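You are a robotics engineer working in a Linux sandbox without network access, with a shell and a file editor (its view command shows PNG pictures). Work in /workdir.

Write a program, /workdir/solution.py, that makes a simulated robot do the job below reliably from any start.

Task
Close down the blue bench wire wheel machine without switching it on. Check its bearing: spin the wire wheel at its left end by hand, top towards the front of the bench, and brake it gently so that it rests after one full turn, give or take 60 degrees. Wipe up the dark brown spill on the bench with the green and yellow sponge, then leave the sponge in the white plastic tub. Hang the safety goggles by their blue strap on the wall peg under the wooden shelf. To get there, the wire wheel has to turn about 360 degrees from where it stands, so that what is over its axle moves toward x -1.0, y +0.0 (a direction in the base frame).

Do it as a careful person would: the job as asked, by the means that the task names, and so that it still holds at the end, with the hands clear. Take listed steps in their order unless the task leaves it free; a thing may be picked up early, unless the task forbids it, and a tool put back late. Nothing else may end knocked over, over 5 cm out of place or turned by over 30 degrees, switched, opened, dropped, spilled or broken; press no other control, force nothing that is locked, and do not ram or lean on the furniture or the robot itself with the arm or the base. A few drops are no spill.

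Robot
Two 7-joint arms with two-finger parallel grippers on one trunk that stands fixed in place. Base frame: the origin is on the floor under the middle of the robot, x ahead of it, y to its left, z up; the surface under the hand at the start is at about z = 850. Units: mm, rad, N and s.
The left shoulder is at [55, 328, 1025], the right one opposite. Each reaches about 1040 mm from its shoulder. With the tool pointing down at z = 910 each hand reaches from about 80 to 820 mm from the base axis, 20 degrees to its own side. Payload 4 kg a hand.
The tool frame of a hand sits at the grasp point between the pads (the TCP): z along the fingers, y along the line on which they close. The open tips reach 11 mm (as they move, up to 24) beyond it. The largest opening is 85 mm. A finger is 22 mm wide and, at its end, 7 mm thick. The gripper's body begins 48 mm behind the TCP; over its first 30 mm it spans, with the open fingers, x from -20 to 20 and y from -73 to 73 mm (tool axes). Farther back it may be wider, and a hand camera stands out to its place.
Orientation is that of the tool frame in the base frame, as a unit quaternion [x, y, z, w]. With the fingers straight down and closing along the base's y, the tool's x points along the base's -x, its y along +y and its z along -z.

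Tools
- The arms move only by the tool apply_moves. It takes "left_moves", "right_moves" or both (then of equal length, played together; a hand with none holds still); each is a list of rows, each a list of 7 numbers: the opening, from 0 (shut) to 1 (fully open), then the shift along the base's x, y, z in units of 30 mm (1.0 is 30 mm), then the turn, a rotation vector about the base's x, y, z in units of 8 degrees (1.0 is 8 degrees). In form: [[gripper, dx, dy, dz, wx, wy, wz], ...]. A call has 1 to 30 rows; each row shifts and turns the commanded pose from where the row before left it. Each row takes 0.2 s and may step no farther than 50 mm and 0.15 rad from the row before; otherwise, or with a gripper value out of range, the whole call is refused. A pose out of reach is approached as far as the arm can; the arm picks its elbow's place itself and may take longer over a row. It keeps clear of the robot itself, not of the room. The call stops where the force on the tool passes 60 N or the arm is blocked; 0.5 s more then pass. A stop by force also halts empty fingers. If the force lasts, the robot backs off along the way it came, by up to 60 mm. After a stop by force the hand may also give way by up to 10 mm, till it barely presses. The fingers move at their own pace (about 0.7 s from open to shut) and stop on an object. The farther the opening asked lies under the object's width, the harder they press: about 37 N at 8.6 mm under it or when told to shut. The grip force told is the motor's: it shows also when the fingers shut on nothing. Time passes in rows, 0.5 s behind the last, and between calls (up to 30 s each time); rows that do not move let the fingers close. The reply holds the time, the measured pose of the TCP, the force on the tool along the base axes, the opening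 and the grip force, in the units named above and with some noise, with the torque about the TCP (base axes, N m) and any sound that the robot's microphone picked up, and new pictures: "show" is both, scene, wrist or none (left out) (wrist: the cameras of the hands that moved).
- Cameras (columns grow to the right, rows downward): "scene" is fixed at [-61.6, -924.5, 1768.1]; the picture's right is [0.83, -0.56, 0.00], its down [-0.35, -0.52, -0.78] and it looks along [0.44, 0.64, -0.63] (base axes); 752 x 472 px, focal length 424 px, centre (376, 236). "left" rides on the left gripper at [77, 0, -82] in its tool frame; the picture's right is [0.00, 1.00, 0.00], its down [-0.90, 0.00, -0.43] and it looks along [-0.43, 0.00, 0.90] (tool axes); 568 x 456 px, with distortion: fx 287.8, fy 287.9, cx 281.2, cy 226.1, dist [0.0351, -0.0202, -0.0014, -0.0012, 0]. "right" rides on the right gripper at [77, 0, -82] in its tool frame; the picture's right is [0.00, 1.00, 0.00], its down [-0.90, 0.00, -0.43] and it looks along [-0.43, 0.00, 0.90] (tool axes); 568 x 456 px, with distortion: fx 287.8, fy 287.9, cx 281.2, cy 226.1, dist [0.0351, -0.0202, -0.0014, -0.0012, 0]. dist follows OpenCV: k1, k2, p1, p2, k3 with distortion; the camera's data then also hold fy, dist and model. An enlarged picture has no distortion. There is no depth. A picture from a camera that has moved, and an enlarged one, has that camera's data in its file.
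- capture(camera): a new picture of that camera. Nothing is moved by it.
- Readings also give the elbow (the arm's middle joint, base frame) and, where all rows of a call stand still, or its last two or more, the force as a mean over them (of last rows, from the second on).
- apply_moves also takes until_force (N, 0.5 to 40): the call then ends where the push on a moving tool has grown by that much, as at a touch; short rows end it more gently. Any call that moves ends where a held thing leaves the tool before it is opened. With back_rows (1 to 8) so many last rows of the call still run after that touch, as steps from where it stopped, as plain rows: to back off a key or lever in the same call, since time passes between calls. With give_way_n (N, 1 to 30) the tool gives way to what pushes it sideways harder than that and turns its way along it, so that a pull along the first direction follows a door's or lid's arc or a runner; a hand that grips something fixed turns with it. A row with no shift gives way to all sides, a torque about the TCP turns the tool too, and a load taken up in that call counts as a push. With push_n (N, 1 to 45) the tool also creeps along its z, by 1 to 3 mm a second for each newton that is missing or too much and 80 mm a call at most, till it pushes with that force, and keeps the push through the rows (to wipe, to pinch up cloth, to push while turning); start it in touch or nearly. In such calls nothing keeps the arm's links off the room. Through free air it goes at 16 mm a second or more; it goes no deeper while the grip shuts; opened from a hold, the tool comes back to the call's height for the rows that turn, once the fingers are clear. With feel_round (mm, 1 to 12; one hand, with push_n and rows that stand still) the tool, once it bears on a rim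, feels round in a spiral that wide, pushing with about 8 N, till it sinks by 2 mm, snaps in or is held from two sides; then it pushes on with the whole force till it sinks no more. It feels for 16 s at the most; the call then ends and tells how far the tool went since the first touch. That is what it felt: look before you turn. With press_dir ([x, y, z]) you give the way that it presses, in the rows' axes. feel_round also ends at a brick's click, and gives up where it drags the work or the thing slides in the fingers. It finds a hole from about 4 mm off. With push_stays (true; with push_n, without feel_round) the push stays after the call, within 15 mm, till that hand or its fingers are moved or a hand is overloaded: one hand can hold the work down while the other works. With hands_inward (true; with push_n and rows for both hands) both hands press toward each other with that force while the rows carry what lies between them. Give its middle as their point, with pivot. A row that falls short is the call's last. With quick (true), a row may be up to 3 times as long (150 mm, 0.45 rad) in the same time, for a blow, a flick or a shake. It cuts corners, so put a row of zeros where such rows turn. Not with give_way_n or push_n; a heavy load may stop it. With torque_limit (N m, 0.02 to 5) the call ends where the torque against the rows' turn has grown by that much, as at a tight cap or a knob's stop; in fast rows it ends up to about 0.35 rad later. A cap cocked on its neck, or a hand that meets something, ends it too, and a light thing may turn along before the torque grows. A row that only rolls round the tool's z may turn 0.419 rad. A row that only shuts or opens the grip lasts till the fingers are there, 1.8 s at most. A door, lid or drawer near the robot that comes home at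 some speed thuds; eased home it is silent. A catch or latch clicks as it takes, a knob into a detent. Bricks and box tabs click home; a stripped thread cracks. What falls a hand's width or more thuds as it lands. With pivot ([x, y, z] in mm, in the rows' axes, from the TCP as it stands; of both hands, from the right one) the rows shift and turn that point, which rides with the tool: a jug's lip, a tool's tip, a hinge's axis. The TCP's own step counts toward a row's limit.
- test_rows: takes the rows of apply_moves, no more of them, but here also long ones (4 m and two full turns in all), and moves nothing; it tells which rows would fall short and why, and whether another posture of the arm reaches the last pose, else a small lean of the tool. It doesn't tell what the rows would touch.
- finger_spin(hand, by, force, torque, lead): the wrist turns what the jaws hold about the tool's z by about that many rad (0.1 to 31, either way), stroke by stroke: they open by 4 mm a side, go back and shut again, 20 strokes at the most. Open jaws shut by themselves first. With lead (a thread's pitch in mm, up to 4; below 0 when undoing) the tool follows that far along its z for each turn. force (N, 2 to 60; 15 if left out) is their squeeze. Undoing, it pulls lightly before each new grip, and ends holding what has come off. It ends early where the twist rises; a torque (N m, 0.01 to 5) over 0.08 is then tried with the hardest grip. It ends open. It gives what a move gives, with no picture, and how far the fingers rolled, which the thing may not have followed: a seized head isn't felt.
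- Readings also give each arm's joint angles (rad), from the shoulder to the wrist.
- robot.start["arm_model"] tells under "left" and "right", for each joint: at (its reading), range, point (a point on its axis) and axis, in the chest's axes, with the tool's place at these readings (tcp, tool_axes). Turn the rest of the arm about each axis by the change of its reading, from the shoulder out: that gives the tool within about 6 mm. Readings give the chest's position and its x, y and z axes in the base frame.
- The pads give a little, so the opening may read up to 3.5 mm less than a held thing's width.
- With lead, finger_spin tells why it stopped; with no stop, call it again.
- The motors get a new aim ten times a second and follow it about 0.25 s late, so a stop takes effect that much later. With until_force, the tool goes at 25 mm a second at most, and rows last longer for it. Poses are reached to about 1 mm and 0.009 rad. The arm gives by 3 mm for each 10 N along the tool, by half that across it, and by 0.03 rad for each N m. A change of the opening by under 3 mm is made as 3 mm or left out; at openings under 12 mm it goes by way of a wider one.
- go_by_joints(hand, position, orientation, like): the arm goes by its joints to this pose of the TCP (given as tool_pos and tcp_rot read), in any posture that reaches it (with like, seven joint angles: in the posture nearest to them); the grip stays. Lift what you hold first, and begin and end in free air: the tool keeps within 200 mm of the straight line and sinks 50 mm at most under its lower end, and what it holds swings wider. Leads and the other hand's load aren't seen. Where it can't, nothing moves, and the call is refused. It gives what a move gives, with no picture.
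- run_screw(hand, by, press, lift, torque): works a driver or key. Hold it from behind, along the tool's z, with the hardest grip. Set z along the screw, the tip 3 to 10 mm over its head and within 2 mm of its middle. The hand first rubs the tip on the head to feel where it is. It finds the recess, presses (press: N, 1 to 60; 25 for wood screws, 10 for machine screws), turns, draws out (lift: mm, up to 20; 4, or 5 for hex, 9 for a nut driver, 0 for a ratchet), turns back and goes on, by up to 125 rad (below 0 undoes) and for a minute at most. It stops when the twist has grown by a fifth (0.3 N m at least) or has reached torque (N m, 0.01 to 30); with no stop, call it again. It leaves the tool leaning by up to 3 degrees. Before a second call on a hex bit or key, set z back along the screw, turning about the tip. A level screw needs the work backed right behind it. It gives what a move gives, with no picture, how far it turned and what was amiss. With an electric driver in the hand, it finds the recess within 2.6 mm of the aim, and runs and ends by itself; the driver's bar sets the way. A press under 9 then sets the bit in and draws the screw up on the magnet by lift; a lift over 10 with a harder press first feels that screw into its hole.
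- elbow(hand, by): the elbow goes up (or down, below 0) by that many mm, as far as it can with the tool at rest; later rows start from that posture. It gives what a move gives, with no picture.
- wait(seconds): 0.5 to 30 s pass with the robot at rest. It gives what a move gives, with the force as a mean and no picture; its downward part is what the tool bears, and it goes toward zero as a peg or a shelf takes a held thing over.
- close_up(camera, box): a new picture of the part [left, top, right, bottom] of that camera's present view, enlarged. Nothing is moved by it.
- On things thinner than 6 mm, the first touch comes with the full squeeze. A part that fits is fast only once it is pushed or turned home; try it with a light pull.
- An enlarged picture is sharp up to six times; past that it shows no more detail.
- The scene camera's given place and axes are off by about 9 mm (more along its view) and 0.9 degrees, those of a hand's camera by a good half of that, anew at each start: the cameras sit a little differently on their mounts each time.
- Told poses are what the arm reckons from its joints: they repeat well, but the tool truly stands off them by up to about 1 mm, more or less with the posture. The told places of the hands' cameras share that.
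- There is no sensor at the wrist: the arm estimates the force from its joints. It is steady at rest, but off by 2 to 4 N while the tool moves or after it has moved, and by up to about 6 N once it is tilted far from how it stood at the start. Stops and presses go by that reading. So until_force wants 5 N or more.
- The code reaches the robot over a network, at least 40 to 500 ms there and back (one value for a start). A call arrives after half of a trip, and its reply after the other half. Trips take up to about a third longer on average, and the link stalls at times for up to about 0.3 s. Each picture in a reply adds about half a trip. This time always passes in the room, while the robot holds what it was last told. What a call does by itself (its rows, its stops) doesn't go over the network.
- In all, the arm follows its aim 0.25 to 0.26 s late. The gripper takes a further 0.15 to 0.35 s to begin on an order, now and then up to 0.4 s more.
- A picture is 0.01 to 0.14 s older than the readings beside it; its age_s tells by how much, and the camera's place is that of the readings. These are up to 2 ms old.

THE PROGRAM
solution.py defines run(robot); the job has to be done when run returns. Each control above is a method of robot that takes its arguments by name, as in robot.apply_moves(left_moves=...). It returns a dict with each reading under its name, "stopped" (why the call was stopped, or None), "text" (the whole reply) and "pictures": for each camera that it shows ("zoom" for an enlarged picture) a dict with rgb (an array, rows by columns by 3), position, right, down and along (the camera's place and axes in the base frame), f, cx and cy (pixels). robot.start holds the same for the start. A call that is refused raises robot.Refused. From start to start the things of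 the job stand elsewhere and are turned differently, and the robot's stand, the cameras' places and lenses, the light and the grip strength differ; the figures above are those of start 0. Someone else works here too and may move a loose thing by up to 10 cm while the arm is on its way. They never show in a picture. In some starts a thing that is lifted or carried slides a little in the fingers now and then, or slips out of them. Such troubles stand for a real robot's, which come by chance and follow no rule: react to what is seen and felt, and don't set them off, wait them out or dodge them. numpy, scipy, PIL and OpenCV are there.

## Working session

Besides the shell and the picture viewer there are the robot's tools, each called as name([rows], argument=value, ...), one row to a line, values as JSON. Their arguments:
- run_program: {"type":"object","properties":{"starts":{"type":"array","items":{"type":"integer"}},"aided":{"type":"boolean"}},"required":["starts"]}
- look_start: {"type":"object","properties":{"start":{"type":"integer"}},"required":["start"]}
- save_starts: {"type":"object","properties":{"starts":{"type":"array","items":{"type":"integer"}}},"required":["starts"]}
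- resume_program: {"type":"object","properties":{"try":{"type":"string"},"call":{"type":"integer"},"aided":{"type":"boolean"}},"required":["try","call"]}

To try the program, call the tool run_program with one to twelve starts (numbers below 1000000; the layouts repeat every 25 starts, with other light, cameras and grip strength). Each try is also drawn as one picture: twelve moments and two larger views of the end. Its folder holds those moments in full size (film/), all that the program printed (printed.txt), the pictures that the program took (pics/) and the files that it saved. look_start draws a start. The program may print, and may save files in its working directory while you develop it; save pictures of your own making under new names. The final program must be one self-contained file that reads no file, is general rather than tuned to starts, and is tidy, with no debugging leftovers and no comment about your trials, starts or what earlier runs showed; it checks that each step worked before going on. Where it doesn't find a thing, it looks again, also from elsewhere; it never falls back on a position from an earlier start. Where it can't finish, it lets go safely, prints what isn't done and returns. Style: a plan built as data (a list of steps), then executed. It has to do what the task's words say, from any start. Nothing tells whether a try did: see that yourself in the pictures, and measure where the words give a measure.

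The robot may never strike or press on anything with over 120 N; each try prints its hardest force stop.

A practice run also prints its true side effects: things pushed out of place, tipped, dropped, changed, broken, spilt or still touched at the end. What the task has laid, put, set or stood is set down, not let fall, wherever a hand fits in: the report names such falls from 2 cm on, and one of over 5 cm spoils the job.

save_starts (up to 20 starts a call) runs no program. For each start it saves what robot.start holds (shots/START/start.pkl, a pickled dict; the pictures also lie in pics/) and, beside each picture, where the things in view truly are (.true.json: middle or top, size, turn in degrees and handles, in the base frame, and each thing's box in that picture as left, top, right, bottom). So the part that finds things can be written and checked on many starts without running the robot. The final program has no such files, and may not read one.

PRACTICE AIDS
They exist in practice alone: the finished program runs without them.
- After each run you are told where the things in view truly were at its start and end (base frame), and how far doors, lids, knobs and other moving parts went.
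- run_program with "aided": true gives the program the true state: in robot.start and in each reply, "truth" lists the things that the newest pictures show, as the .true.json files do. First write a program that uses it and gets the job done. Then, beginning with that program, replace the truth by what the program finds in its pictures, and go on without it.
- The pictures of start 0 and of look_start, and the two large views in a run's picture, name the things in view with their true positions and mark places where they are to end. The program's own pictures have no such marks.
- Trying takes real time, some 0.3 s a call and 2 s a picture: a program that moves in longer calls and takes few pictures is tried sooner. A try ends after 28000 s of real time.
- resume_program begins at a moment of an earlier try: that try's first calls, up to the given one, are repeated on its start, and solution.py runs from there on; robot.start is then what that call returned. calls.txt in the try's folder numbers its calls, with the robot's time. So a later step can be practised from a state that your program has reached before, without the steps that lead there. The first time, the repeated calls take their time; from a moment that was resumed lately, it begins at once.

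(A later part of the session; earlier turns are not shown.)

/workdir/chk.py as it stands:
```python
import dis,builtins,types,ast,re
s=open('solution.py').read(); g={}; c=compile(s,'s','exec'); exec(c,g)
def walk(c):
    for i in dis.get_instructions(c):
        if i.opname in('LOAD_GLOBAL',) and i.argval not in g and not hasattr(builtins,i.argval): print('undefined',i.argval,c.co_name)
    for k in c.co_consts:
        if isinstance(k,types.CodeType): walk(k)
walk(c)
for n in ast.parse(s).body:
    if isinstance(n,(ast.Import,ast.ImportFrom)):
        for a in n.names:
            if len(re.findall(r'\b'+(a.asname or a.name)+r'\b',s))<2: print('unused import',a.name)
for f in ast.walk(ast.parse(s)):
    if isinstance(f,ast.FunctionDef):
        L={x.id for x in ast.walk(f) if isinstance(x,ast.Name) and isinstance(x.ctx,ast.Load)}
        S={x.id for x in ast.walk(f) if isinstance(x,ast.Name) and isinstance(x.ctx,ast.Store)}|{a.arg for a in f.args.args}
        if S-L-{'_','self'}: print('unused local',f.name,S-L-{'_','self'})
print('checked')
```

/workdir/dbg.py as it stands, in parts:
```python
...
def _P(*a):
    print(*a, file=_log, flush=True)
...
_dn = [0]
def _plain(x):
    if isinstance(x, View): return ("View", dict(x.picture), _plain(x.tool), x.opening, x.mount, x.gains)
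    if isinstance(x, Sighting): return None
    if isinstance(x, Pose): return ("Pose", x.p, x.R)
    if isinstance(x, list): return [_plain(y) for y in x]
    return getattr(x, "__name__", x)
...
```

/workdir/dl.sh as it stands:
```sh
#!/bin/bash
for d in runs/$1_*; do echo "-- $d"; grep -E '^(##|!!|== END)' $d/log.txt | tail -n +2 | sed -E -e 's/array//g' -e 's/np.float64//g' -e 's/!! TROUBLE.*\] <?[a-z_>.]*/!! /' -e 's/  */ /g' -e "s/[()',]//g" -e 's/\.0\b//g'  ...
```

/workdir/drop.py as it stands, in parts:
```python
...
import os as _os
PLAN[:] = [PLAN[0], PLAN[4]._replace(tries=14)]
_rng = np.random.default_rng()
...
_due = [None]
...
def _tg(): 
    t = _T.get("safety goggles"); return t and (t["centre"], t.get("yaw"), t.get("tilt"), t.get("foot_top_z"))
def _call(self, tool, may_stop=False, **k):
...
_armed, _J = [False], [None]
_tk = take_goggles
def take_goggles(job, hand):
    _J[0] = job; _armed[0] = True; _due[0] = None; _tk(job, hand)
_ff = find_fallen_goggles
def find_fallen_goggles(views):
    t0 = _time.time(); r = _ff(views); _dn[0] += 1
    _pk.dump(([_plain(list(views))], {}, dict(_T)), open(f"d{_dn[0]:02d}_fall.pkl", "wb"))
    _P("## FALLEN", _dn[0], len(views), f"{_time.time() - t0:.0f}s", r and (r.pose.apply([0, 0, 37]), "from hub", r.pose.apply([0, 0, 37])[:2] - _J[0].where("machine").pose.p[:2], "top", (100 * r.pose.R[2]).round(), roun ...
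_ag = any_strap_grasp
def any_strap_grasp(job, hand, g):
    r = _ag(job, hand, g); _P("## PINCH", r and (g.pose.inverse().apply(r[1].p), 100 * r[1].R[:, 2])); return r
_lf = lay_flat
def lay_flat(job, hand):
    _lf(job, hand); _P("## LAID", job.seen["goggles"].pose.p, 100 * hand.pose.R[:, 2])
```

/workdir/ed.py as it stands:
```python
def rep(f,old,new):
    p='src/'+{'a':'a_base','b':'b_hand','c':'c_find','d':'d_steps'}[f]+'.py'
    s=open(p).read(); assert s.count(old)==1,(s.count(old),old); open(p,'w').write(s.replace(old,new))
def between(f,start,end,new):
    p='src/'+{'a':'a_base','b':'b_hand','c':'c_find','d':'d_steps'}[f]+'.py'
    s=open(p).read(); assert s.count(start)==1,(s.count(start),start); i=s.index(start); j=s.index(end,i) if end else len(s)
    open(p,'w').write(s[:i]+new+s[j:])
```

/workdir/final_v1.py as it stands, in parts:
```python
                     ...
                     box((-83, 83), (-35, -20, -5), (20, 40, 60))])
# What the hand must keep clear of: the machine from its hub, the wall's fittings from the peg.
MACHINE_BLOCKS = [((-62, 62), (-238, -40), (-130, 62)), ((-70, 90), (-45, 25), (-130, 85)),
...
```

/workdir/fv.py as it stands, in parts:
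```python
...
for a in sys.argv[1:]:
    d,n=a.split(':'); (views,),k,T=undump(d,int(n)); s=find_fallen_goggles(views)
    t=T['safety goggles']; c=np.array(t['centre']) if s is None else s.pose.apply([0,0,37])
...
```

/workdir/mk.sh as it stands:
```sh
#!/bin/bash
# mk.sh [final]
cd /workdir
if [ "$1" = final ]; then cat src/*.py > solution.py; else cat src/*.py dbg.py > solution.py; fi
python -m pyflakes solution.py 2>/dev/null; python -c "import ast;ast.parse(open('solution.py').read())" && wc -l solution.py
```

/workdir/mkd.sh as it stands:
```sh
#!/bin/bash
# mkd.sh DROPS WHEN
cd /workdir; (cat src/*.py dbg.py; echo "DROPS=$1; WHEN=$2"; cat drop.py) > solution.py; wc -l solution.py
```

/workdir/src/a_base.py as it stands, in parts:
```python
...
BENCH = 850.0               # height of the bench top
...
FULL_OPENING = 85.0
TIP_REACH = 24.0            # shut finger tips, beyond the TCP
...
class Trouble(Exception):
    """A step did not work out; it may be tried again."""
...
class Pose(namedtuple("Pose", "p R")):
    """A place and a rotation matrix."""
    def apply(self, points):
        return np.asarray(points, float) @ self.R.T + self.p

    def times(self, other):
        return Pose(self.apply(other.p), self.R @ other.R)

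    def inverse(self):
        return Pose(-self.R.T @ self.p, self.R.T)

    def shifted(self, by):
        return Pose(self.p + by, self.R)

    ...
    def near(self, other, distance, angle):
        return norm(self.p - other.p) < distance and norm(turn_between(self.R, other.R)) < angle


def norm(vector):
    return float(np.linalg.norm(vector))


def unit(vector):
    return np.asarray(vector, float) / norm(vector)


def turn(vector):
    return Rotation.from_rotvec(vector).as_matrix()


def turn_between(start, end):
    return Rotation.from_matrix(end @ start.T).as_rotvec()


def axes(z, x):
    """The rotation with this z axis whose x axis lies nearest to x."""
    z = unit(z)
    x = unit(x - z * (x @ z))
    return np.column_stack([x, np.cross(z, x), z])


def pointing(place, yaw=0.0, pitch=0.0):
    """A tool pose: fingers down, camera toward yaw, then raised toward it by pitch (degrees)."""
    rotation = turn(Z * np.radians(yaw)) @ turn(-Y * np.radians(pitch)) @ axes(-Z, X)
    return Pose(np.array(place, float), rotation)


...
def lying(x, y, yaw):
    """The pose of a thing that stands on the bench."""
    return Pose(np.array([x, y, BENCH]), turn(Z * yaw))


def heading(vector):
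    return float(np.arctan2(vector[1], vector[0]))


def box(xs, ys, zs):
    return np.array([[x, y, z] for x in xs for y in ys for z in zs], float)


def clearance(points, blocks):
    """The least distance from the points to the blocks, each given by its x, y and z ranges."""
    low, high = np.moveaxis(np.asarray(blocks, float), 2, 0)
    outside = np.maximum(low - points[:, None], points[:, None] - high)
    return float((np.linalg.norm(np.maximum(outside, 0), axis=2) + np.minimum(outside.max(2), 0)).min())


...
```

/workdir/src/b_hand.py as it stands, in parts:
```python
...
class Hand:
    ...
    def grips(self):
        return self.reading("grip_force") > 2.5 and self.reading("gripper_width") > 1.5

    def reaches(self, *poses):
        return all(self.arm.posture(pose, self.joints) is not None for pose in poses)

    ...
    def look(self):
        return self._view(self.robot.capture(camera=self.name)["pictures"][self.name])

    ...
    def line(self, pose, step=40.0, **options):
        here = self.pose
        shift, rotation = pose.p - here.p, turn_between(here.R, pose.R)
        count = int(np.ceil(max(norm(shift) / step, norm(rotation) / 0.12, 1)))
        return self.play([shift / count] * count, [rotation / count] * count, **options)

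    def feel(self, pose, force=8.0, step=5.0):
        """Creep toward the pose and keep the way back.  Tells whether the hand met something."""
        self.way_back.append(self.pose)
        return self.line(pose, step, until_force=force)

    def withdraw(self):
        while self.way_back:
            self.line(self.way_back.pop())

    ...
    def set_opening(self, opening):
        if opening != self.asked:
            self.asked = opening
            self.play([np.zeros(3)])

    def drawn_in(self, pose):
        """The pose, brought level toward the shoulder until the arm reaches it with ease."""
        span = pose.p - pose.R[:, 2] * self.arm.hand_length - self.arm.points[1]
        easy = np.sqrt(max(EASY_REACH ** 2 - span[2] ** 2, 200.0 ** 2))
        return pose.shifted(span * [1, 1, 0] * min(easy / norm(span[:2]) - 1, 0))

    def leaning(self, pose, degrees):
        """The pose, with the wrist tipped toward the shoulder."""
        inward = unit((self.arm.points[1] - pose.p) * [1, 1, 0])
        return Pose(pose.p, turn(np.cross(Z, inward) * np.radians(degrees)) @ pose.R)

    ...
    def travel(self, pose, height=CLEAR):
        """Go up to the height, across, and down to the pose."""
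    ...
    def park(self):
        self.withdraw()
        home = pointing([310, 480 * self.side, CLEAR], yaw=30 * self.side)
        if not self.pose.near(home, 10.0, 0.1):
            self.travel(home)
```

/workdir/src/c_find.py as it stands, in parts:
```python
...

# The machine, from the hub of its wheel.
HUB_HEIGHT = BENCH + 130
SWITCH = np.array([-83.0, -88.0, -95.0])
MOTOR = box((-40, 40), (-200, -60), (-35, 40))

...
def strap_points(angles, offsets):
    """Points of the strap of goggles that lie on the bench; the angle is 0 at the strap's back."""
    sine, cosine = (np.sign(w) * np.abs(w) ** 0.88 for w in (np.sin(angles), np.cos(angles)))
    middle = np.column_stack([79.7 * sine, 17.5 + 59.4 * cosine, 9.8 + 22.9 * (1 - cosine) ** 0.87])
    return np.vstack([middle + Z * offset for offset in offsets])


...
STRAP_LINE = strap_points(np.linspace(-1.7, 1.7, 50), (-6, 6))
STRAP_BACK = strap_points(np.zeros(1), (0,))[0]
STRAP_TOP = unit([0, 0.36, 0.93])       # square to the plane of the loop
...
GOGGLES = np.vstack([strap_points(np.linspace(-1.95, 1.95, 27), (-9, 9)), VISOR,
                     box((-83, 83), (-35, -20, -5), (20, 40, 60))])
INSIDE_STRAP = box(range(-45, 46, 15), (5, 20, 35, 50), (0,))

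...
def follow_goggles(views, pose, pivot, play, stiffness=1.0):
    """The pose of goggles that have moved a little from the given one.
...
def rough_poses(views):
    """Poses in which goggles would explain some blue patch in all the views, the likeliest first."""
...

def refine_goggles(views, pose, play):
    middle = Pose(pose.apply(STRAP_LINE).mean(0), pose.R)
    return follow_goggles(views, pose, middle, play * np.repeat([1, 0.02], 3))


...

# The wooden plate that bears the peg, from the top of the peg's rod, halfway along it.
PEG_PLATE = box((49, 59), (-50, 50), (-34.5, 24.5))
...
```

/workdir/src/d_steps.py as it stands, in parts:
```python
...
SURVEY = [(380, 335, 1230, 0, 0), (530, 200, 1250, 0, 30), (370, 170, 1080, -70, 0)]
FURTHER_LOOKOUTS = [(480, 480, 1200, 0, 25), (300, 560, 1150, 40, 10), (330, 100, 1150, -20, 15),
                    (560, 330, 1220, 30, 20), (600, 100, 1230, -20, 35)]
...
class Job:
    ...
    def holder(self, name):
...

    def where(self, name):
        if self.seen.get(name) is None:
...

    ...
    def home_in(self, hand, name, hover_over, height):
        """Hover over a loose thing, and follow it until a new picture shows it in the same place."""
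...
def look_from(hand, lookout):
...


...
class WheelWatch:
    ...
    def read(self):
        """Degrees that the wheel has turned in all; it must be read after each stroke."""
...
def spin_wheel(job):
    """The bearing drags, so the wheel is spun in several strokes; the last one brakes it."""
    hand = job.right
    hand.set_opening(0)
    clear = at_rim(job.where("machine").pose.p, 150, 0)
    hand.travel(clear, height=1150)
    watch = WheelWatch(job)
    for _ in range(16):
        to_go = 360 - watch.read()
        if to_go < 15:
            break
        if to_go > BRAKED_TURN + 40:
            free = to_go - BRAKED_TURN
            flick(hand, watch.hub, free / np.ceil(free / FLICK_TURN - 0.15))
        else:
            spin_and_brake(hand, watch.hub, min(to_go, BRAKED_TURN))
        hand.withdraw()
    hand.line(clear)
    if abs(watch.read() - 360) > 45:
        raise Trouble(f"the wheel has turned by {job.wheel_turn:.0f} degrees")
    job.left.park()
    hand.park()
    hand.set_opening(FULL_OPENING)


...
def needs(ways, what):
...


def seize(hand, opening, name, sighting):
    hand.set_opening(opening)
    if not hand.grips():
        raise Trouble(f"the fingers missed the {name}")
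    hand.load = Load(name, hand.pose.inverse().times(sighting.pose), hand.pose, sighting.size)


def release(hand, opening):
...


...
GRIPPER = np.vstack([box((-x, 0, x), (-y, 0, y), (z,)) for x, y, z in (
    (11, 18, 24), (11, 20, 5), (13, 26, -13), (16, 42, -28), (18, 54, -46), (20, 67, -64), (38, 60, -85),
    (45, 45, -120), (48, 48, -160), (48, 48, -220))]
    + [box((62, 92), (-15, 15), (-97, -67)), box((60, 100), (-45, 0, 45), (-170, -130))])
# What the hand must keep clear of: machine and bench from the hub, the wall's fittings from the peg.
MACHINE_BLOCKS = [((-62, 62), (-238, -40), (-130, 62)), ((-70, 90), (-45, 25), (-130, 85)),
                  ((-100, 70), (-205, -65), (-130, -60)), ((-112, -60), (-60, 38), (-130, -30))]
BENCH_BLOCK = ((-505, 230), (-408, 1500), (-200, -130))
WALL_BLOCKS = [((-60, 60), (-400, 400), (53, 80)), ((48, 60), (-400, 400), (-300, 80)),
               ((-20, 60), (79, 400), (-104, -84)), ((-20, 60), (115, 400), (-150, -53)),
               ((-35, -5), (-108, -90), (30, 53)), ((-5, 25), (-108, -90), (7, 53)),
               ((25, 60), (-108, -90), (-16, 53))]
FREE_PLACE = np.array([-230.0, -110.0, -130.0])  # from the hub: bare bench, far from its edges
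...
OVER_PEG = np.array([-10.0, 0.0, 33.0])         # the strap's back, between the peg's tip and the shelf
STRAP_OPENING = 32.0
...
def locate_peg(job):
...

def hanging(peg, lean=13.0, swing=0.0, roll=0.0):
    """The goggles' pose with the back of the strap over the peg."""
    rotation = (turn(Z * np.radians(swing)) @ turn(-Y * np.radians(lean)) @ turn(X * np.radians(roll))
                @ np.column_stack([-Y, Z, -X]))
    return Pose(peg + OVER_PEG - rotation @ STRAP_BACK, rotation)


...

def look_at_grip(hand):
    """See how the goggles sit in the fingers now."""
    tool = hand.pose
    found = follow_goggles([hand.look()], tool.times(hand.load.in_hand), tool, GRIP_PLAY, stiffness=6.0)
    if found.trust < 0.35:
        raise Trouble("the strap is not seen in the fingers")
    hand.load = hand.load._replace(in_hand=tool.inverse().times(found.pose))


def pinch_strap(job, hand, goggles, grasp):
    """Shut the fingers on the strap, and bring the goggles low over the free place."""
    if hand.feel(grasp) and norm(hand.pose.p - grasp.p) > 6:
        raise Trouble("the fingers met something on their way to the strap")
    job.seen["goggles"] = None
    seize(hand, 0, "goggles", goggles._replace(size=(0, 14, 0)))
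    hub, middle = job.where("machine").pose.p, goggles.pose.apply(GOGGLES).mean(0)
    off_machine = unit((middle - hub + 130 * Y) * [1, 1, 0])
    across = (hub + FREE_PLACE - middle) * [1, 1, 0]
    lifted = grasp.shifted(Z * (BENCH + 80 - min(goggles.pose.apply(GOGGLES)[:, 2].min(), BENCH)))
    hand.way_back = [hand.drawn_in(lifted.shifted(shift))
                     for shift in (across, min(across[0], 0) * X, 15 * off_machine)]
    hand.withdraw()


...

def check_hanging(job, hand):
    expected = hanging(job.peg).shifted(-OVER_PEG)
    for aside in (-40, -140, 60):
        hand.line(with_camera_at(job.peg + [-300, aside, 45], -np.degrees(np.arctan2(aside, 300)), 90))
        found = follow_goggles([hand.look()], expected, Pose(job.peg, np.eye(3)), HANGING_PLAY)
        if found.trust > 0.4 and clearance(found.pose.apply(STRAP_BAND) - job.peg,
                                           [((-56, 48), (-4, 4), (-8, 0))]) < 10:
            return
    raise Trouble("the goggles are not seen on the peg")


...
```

```bash
cd /workdir && python - <<'E'
from ed import *
rep('c','''MOTOR = box(''','''BENCH_BLOCK = ((-505, 230), (-408, 1500), (-230, -130))
MOTOR = box(''')
rep('c','# The machine, from the hub of its wheel.','# The machine and the bench top, from the hub of the wheel.')
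rep('d','''BENCH_BLOCK = ((-505, 230), (-408, 1500), (-200, -130))
''','')
rep('d','machine and bench from the hub, the wall','the machine from its hub, the wall')
rep('c','INSIDE_STRAP = box','''# The two ways in which they lie flat, from a pose on the bench.
RIGHT_WAY_UP = Pose(np.zeros(3), np.eye(3))
UPSIDE_DOWN = Pose(54.5 * Z, turn(-X * np.radians(28)) @ turn(Y * np.pi))
INSIDE_STRAP = box''')
between('c','def refine_goggles(views','# The wooden plate that bears','''def refine_goggles(views, pose, play, free=(1, 1, 1, 1, 1, 1)):
    middle = Pose(pose.apply(STRAP_LINE).mean(0), np.eye(3))
    return follow_goggles(views, pose, middle, play * np.repeat([1, 0.02], 3) * free)


def find_fallen_goggles(views, hub):
    """Goggles in any pose that two or more views show, and whether they lie flat."""
    fits = [refine_goggles(views, refine_goggles(views, pose, 18.0).pose, 6.0)
            for pose in rough_poses(views)[:6]]
    fits = [fit for fit in fits if fit.trust > 1.1
            and clearance(fit.pose.apply(STRAP_LINE) - hub, [BENCH_BLOCK]) > -20]
    if not fits:
        return None, False
    found = max(fits, key=lambda sighting: sighting.trust)
    place = lying(*found.pose.apply(STRAP_BACK)[:2], heading(found.pose.R[:, 1]) - np.pi / 2)
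    guesses = [place.times(way.shifted(-way.apply(STRAP_BACK) * [1, 1, 0])) for way in (RIGHT_WAY_UP, UPSIDE_DOWN)]
    flat = max((refine_goggles(views, guess, 8.0, free=(1, 1, 0, 0, 0, 1)) for guess in guesses),
               key=lambda sighting: sighting.trust)
    return (flat, True) if flat.trust > 0.88 * found.trust else (found, False)


''')
between('d','def hanging(peg','def look_at_grip','''def face_held(in_hand):
    """1 if the fingers come from the goggles' top, -1 if from their underside."""
    return -np.sign(in_hand.R[2, 2])


def once_pinched(grasp, goggles):
    """The goggles' pose in the tool frame, after the pads have turned the strap parallel to them."""
    in_hand = grasp.inverse().times(goggles.pose)
    return Pose(np.zeros(3), turn(X * np.arctan(in_hand.R[1, 2] / in_hand.R[2, 2]))).times(in_hand)


def hanging(peg, face, lean=13.0, swing=0.0, roll=0.0):
    """The goggles' pose with the back of the strap over the peg, and that face toward the room."""
    rotation = (turn(Z * np.radians(swing)) @ turn(-Y * np.radians(face * lean)) @ turn(X * np.radians(roll))
                @ np.column_stack([-face * Y, Z, -face * X]))
    return Pose(peg + OVER_PEG - rotation @ STRAP_BACK, rotation)


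def pose_to_hang(hand, peg, in_hand):
    """The tool's pose that brings the strap over the peg with the most room to spare, or None."""
    points = np.vstack([in_hand.inverse().apply(GRIPPER), GOGGLES])
    options = []
    for shift in box((0, -12), (-3, -9), (0,)):
        for lean, swing, roll in box((5, 13, 21), (-10, 0, 10, 20), (-10, -5, 0, 5)):
            goggles = hanging(peg + shift, face_held(in_hand), lean, swing, roll)
            spots = goggles.apply(points) - peg
            room = clearance(np.vstack([spots - drop * Z for drop in (0, 17, 34)]), WALL_BLOCKS)
            if room > 0:
                awry = abs(lean - 13) + abs(swing - 5) + abs(roll) + norm(shift)
                options.append((min(room, 12) - awry / 5, goggles.times(in_hand.inverse())))
    ranked = (tool for _, tool in sorted(options, key=lambda option: -option[0]))
    return next((tool for tool in ranked if hand.reaches(tool, tool.shifted(-200 * X))), None)


def strap_grasp(job, hand, goggles):
    """Hover and grasp poses beside the back of the strap of goggles that lie flat, or None.

    The camera is toward that back, and the goggles can be hung from this grasp.
    """
    hub = job.where("machine").pose.p
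    options = []
    for angle, lean in ((a, b) for a in (-0.9, 0.9, -0.7, 0.7, -1.1, 1.1) for b in (0, 8, 16)):
        spot, toward_back = goggles.pose.apply(strap_points(angle * np.array([1, 0.9]), (0,)))
        grasp = hand.leaning(pointing(spot, np.degrees(heading(toward_back - spot))), lean)
        tips = grasp.apply(box((-11, 11), (-9, 9), (TIP_REACH,)))
        grasp = grasp.shifted(grasp.R[:, 2] * (BENCH + 3.5 - tips[:, 2].min()) / grasp.R[2, 2])
        room = clearance(grasp.apply(GRIPPER) - hub, MACHINE_BLOCKS)
        if room > 6:
            at_hand = grasp.near(hand.pose, 130.0, 0.3)
            options.append((min(room, 35) - lean - 40 * abs(abs(angle) - 0.9)
                            - 15 * (angle * goggles.pose.R[2, 2] > 0) + 6 * at_hand, grasp))
    for _, grasp in sorted(options, key=lambda option: -option[0]):
        hover = grasp.shifted(-100 * grasp.R[:, 2])
        if hand.reaches(grasp, hover) and pose_to_hang(hand, job.peg, once_pinched(grasp, goggles)):
            return hover, grasp
    return None


''')
rep('d','''    seize(hand, 0, "goggles", goggles._replace(size=(0, 14, 0)))
''','''    seize(hand, 0, "goggles", goggles._replace(size=(0, 14, 0)))
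    hand.load = hand.load._replace(in_hand=once_pinched(hand.pose, goggles))
''')
rep('d','''    lifted = grasp.shifted(Z * (BENCH + 80 - min(goggles.pose.apply(GOGGLES)[:, 2].min(), BENCH)))
    hand.way_back = [hand.drawn_in(lifted.shifted(shift))
                     for shift in (across, min(across[0], 0) * X, 15 * off_machine)]
''','''    lifted = grasp.shifted(Z * (BENCH + 80 - min(goggles.pose.apply(GOGGLES)[:, 2].min(), BENCH)))
    shifts = [across, across[0] * X, 15 * off_machine] if across[0] < -20 else [across, np.zeros(3)]
    hand.way_back = [hand.drawn_in(lifted.shifted(shift)) for shift in shifts]
''')
between('d','def take_goggles(job, hand):','def check_hanging','''def take_goggles(job, hand):
    hand.set_opening(STRAP_OPENING)
    goggles = job.home_in(hand, "goggles", lambda seen: needs(strap_grasp(job, hand, seen), "strap")[0], 1130)
    pinch_strap(job, hand, goggles, needs(strap_grasp(job, hand, goggles), "strap")[1])


def pose_to_lay(job, hand, in_hand):
    """The tool's pose that sets the goggles on the free place, flat or nearly so; or None."""
    hub = job.where("machine").pose.p
    flat = RIGHT_WAY_UP if face_held(in_hand) > 0 else UPSIDE_DOWN
    options = []
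    for yaw, tilt in ((a, b) for a in np.radians(np.arange(0, 360, 30)) for b in np.radians([0, 12, 24, 36])):
        rotation = turn(Z * yaw) @ turn(X * tilt) @ flat.R
        goggles = Pose(hub + FREE_PLACE - Z * (GOGGLES @ rotation[2]).min(), rotation)
        tool = goggles.times(in_hand.inverse())
        fingers = tool.R[:, 2]
        if fingers[2] < -0.55 and fingers[0] > -0.25 and clearance(
                tool.apply(GRIPPER) - hub, MACHINE_BLOCKS) > 20:
            options.append((tilt + fingers[2] + 0.1 * norm(turn_between(hand.pose.R, tool.R)), tool))
    ranked = (tool for _, tool in sorted(options, key=lambda option: option[0]))
    return next((tool for tool in ranked if hand.reaches(tool, tool.shifted(70 * Z))), None)


def lay_flat(job, hand):
    """Lay the goggles that the hand holds on the free place."""
    resting = needs(pose_to_lay(job, hand, hand.load.in_hand), "free place")
    hand.travel(resting.shifted(70 * Z), 1100)
    hand.feel(resting.shifted(-3 * Z))
    release(hand, STRAP_OPENING)
    hand.way_back = [hand.pose.shifted(-90 * resting.R[:, 2])]
    hand.withdraw()


def any_strap_grasp(job, hand, goggles):
    """Hover and grasp poses at the strap of goggles in any pose, as upright as may be; or None."""
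    hub, top = job.where("machine").pose.p, goggles.pose.R @ STRAP_TOP
    options = []
    for angle in np.linspace(-1.4, 1.4, 8):
        spot, toward_back = goggles.pose.apply(strap_points(angle * np.array([1, 0.9]), (0,)))
        along = unit(toward_back - spot)
        for slant, side, overlap in box(np.radians([0, 22, 45]), (1, -1), (12, 5)):
            fingers = -np.sign(top[2]) * top * np.cos(slant) - along * np.sin(slant)
            grasp = Pose(spot - (TIP_REACH - overlap) * fingers, axes(fingers, side * along))
            room = clearance(grasp.apply(GRIPPER) - hub, MACHINE_BLOCKS + [BENCH_BLOCK])
            if room > 0 and fingers[2] < -0.3:
                options.append((min(room, 20) / 100 + overlap / 30 - fingers[2] - slant / 5 + side / 20, grasp))
    for _, grasp in sorted(options, key=lambda option: -option[0]):
        hover = grasp.shifted(-100 * grasp.R[:, 2])
        if hand.reaches(grasp, hover) and pose_to_lay(job, hand, once_pinched(grasp, goggles)):
            return hover, grasp
    return None


def search_fallen_goggles(job):
    views = []
    for hand in job.hands:
        hand.set_opening(FULL_OPENING)
        views += [look_from(hand, lookout) for lookout in SURVEY + FURTHER_LOOKOUTS]
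        goggles, flat = find_fallen_goggles(views, job.where("machine").pose.p)
        hand.park()
        if goggles:
            return goggles, flat
    raise Trouble("the goggles cannot be found")


def take_fallen_goggles(job, hand):
    """Find goggles that may rest in any way; unless they can be hung as they lie, lay them flat first."""
    for _ in range(3):
        goggles, flat = search_fallen_goggles(job)
        direct = flat and strap_grasp(job, hand, goggles)
        hover, grasp = needs(direct or any_strap_grasp(job, hand, goggles), "strap")
        hand.set_opening(STRAP_OPENING)
        hand.travel(hover, 1160)
        if refine_goggles([hand.look()], goggles.pose, 3.0).trust < 0.3:
            continue
        pinch_strap(job, hand, goggles, grasp)
        if direct:
            return
        lay_flat(job, hand)
    raise Trouble("the goggles do not come to lie flat")


def hang_goggles(job):
    hand = job.right
    if job.holder("goggles"):
        lay_flat(job, hand)
    locate_peg(job)
    (take_goggles if job.seen["goggles"] else take_fallen_goggles)(job, hand)

    def over_peg():
        look_at_grip(hand)
        return needs(pose_to_hang(hand, job.peg, hand.load.in_hand), "peg")

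    hand.travel(over_peg().shifted(-200 * X), height=1160)
    hand.line(over_peg().shifted(-105 * X), step=25)
    goal, face = over_peg(), face_held(hand.load.in_hand)
    hand.line(goal.shifted(-100 * X), step=25)
    if hand.feel(goal):
        raise Trouble("the hand met something on its way to the peg")
    hand.feel(hand.pose.shifted(-(OVER_PEG[2] + 3) * Z), force=10.0, step=3.0)
    release(hand, 22)
    hand.way_back = [hand.pose.shifted(-150 * hand.pose.R[:, 2])]
    hand.withdraw()
    hand.set_opening(FULL_OPENING)
    check_hanging(job, hand, face)
    hand.park()


''')
rep('d','''def check_hanging(job, hand):
    expected = hanging(job.peg).shifted''','''def check_hanging(job, hand, face):
    expected = hanging(job.peg, face).shifted''')
rep('d','''        try:
            hand.withdraw()
            if not hand.grips():
                hand.load = None
''','''        try:
            if not hand.grips():
                hand.load = None
            hand.withdraw()
''')
s=open('drop.py').read()
s=s[:s.index('_tk = take_goggles')]+'''_sg = strap_grasp
def strap_grasp(job, hand, g):
    r = _sg(job, hand, g); _J[0] = job; _armed[0] = bool(r); _due[0] = None; return r
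_ff = find_fallen_goggles
def find_fallen_goggles(views, hub):
    _armed[0] = False
    r, flat = _ff(views, hub); _dn[0] += 1
    _pk.dump(([_plain(list(views))], {"hub": hub}, dict(_T)), open(f"d{_dn[0]:02d}_fall.pkl", "wb"))
    _P("## FALLEN", _dn[0], len(views), flat, r and (r.pose.apply([0, 0, 37]).round(), "hub", (r.pose.apply([0, 0, 37]) - hub)[:2].round(), "top", (100 * r.pose.R[2]).round(), round(r.trust, 1)), "TRUE", _tg()); return r, flat
'''+s[s.index('_ag = any_strap'):].replace('job.seen["goggles"].pose.p, ','').replace('_T.get','_T.get')
s=s.replace(', t.get("yaw"), t.get("tilt"), t.get("foot_top_z"))',', t.get("tilt"))').replace('tries=14','tries=8')
open('drop.py','w').write(s)
s=open('fv.py').read().replace('s=find_fallen_goggles(views)','s,flat=find_fallen_goggles(views,k.get("hub",np.array([800,-50,980.]))); print(flat,end=" ")'); open('fv.py','w').write(s)
E
./mk.sh final; python chk.py; python fv.py 040_start1002:15 040_start1002:31 040_start1002:74 040_start1002:178 | cut -c1-150;  ./mkd.sh 2 "[3,4,5,6]"
```

```text
1610 solution.py
checked
True 040_start1002:15 [ 465.7 -200.9  887. ] [  0.   0. 100.] 2.57 [466.0, -201.0, 887.0] [1.0, 1.0, 0.99, 0.83, 0.81, 1.0, 0.98, 0.56] z at 0,.9,1.4 
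True 040_start1002:31 [ 390.5 -235.3  871.8] [ -0. -47. -88.] 2.31 [392.0, -235.0, 869.0] [0.98, 0.92, 1.0, 0.46, 0.64, 0.96, 0.98] z at 0,.9,1.4 [ 9.
True 040_start1002:74 [ 593.  -179.1  871.8] [ -0. -47. -88.] 2.31 [595.0, -179.0, 869.0] [0.86, 0.77, 1.0, 0.99, 1.0, 1.0] z at 0,.9,1.4 [ 9.7 11.3 1
False 
1721 solution.py
```

run_program(starts=[1017,1021], aided=true)

```text
start 1017: the program ran to its end; ended at 474 s after 195 calls; force stops 0; side effects: goggles was dropped, not set down; sponge was laid on the spill, not wiped over it; picture: runs/042_start1017/film.png
truly, at the start (base frame, mm): wire wheel middle [650.0, -198.0, 980.0], turned to 0.0 degrees (shut 0.0, open 360.0); sponge middle [307.0, -41.0, 866.0]; plastic tub middle [223.0, 206.0, 873.0], turned 49.0 degrees; safety goggles middle [543.0, -498.0, 887.0], turned -104.0 degrees; hammer middle [453.0, 430.0, 866.0], turned -86.0 degrees; wire wheel switch middle [567.0, -288.0, 885.0], turned to -0.0 degrees (shut 0.0, open 35.0); tape measure middle [453.0, 150.0, 883.0], turned -70.0 degrees; pliers middle [565.0, 248.0, 858.0], turned -85.0 degrees; cross screwdriver middle [553.0, 490.0, 865.0], turned -82.0 degrees; steel bar middle [440.0, -70.0, 856.0], turned -90.0 degrees; flat screwdriver middle [613.0, 490.0, 865.0], turned -93.0 degrees; steel bar middle [490.0, -70.0, 856.0], turned -87.0 degrees; sanding block middle [453.0, 650.0, 865.0], turned -10.0 degrees; wire brush middle [683.0, 500.0, 870.0], turned -88.0 degrees; wing nut middle [607.0, 52.0, 874.0], turned -157.0 degrees
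truly, at the end (base frame, mm): wire wheel middle [650.0, -198.0, 980.0], turned to 0.0 degrees (shut 0.0, open 360.0); sponge middle [309.0, -34.0, 866.0]; plastic tub middle [223.0, 206.0, 873.0], turned 49.0 degrees; safety goggles middle [811.0, -147.0, 1226.0], turned 120.0 degrees; hammer middle [453.0, 430.0, 866.0], turned -86.0 degrees; sanding block middle [453.0, 650.0, 865.0], turned -10.0 degrees; cross screwdriver middle [553.0, 490.0, 865.0], turned -82.0 degrees
truly, parts that move: wire wheel turns from 0 (shut) to 360 (open) degrees: 0 at the start, 0 to 0 on the way, 0 at the end; wire wheel switch turns from 0 (shut) to 35 (open) degrees: -0 at the start, -0 to -0 on the way, -0 at the end
Could not yet hang the goggles on the peg: the goggles left the right hand.
Could not yet hang the goggles on the peg: the goggles left the right hand.
All is done.

start 1021: the program ran to its end; ended at 1193 s after 405 calls; force stops 0; side effects: goggles on the floor; sponge was laid on the spill, not wiped over it; picture: runs/042_start1021/film.png
truly, at the start (base frame, mm): wire wheel middle [850.0, -198.0, 980.0], turned to 0.0 degrees (shut 0.0, open 360.0); sponge middle [438.0, -69.0, 866.0]; plastic tub middle [419.0, 257.0, 873.0], turned 123.0 degrees; safety goggles middle [681.0, -414.0, 887.0], turned -6.0 degrees; hammer middle [680.0, 471.0, 866.0], turned -86.0 degrees; tape measure middle [680.0, 191.0, 883.0], turned -70.0 degrees
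truly, at the end (base frame, mm): wire wheel middle [850.0, -198.0, 980.0], turned to 0.0 degrees (shut 0.0, open 360.0); sponge middle [438.0, -69.0, 866.0]; plastic tub middle [419.0, 257.0, 873.0], turned 123.0 degrees
truly, parts that move: wire wheel turns from 0 (shut) to 360 (open) degrees: 0 at the start, 0 to 0 on the way, 0 at the end; wire wheel switch turns from 0 (shut) to 35 (open) degrees: -0 at the start, -0 to -0 on the way, -0 at the end
Could not yet hang the goggles on the peg: the goggles left the right hand.
While backing off: the right hand was stopped: stopped in row 1 (right hand): the held thing left the tool; the commanded pose is now the measured one.
Could not yet hang the goggles on the peg: the goggles left the right hand.
Could not yet hang the goggles on the peg: the goggles cannot be found.
Could not yet hang the goggles on the peg: the goggles cannot be found.
Could not yet hang the goggles on the peg: the goggles cannot be found.
Could not yet hang the goggles on the peg: the goggles cannot be found.
Could not yet hang the goggles on the peg: the goggles cannot be found.
Could not yet hang the goggles on the peg: the goggles cannot be found.
Not done: hang the goggles on the peg.
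```

```bash
cd /workdir && ./dl.sh 042 | uniq | cut -c1-170 | head -50
```

```text
-- runs/042_start1017
## DROP at [-200.5 -185.8 180.2] tilt 0
## FALLEN 17 8 True [ 357. -538. 872.] hub [-293. -338.] top [ -0. -47. -88.] 2.2 TRUE [355 -537 869] 154
## DROP at [-92.7 95.3 331.8] tilt 78
## FALLEN 35 8 False [334. -83. 889.] hub [-315. 117.] top [ -3. -20. -98.] 1.9 TRUE [336 -83 883] 173
## PINCH [-78.7 25.7 17.3] [-14.2 9.9 -98.5]
## LAID [ 7.6 -15.6 -98.5]
## FALLEN 51 8 True [ 434. -316. 872.] hub [-215. -116.] top [ -0. -47. -88.] 2.6 TRUE [436 -317 869] 154
== END True turn 0 peg [ 812.2 -150.5 1304.7]
-- runs/042_start1021
## FALLEN 16 8 True [ 614. -381. 887.] hub [-234. -183.] top [ 0. 0. 100.] 2.2 TRUE [614 -383 887] 1
## DROP at [-239.2 -21. 217.1] tilt 31
## FALLEN 31 8 False None TRUE [762 -727 37] 1
## FALLEN 44 16 False None TRUE [762 -727 37] 1
!! Trouble: the goggles cannot be found
## FALLEN 57 8 False None TRUE [762 -727 37] 1
## FALLEN 70 16 False None TRUE [762 -727 37] 1
!! Trouble: the goggles cannot be found
## FALLEN 83 8 False None TRUE [762 -727 37] 1
## FALLEN 96 16 False None TRUE [762 -727 37] 1
!! Trouble: the goggles cannot be found
## FALLEN 109 8 False None TRUE [762 -727 37] 1
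## FALLEN 122 16 False None TRUE [762 -727 37] 1
!! Trouble: the goggles cannot be found
## FALLEN 135 8 False None TRUE [762 -727 37] 1
## FALLEN 148 16 False None TRUE [762 -727 37] 1
!! Trouble: the goggles cannot be found
## FALLEN 161 8 False None TRUE [762 -727 37] 1
## FALLEN 174 16 False None TRUE [762 -727 37] 1
!! Trouble: the goggles cannot be found
== END False turn 0 peg [1009.4 -148. 1305. ]
```

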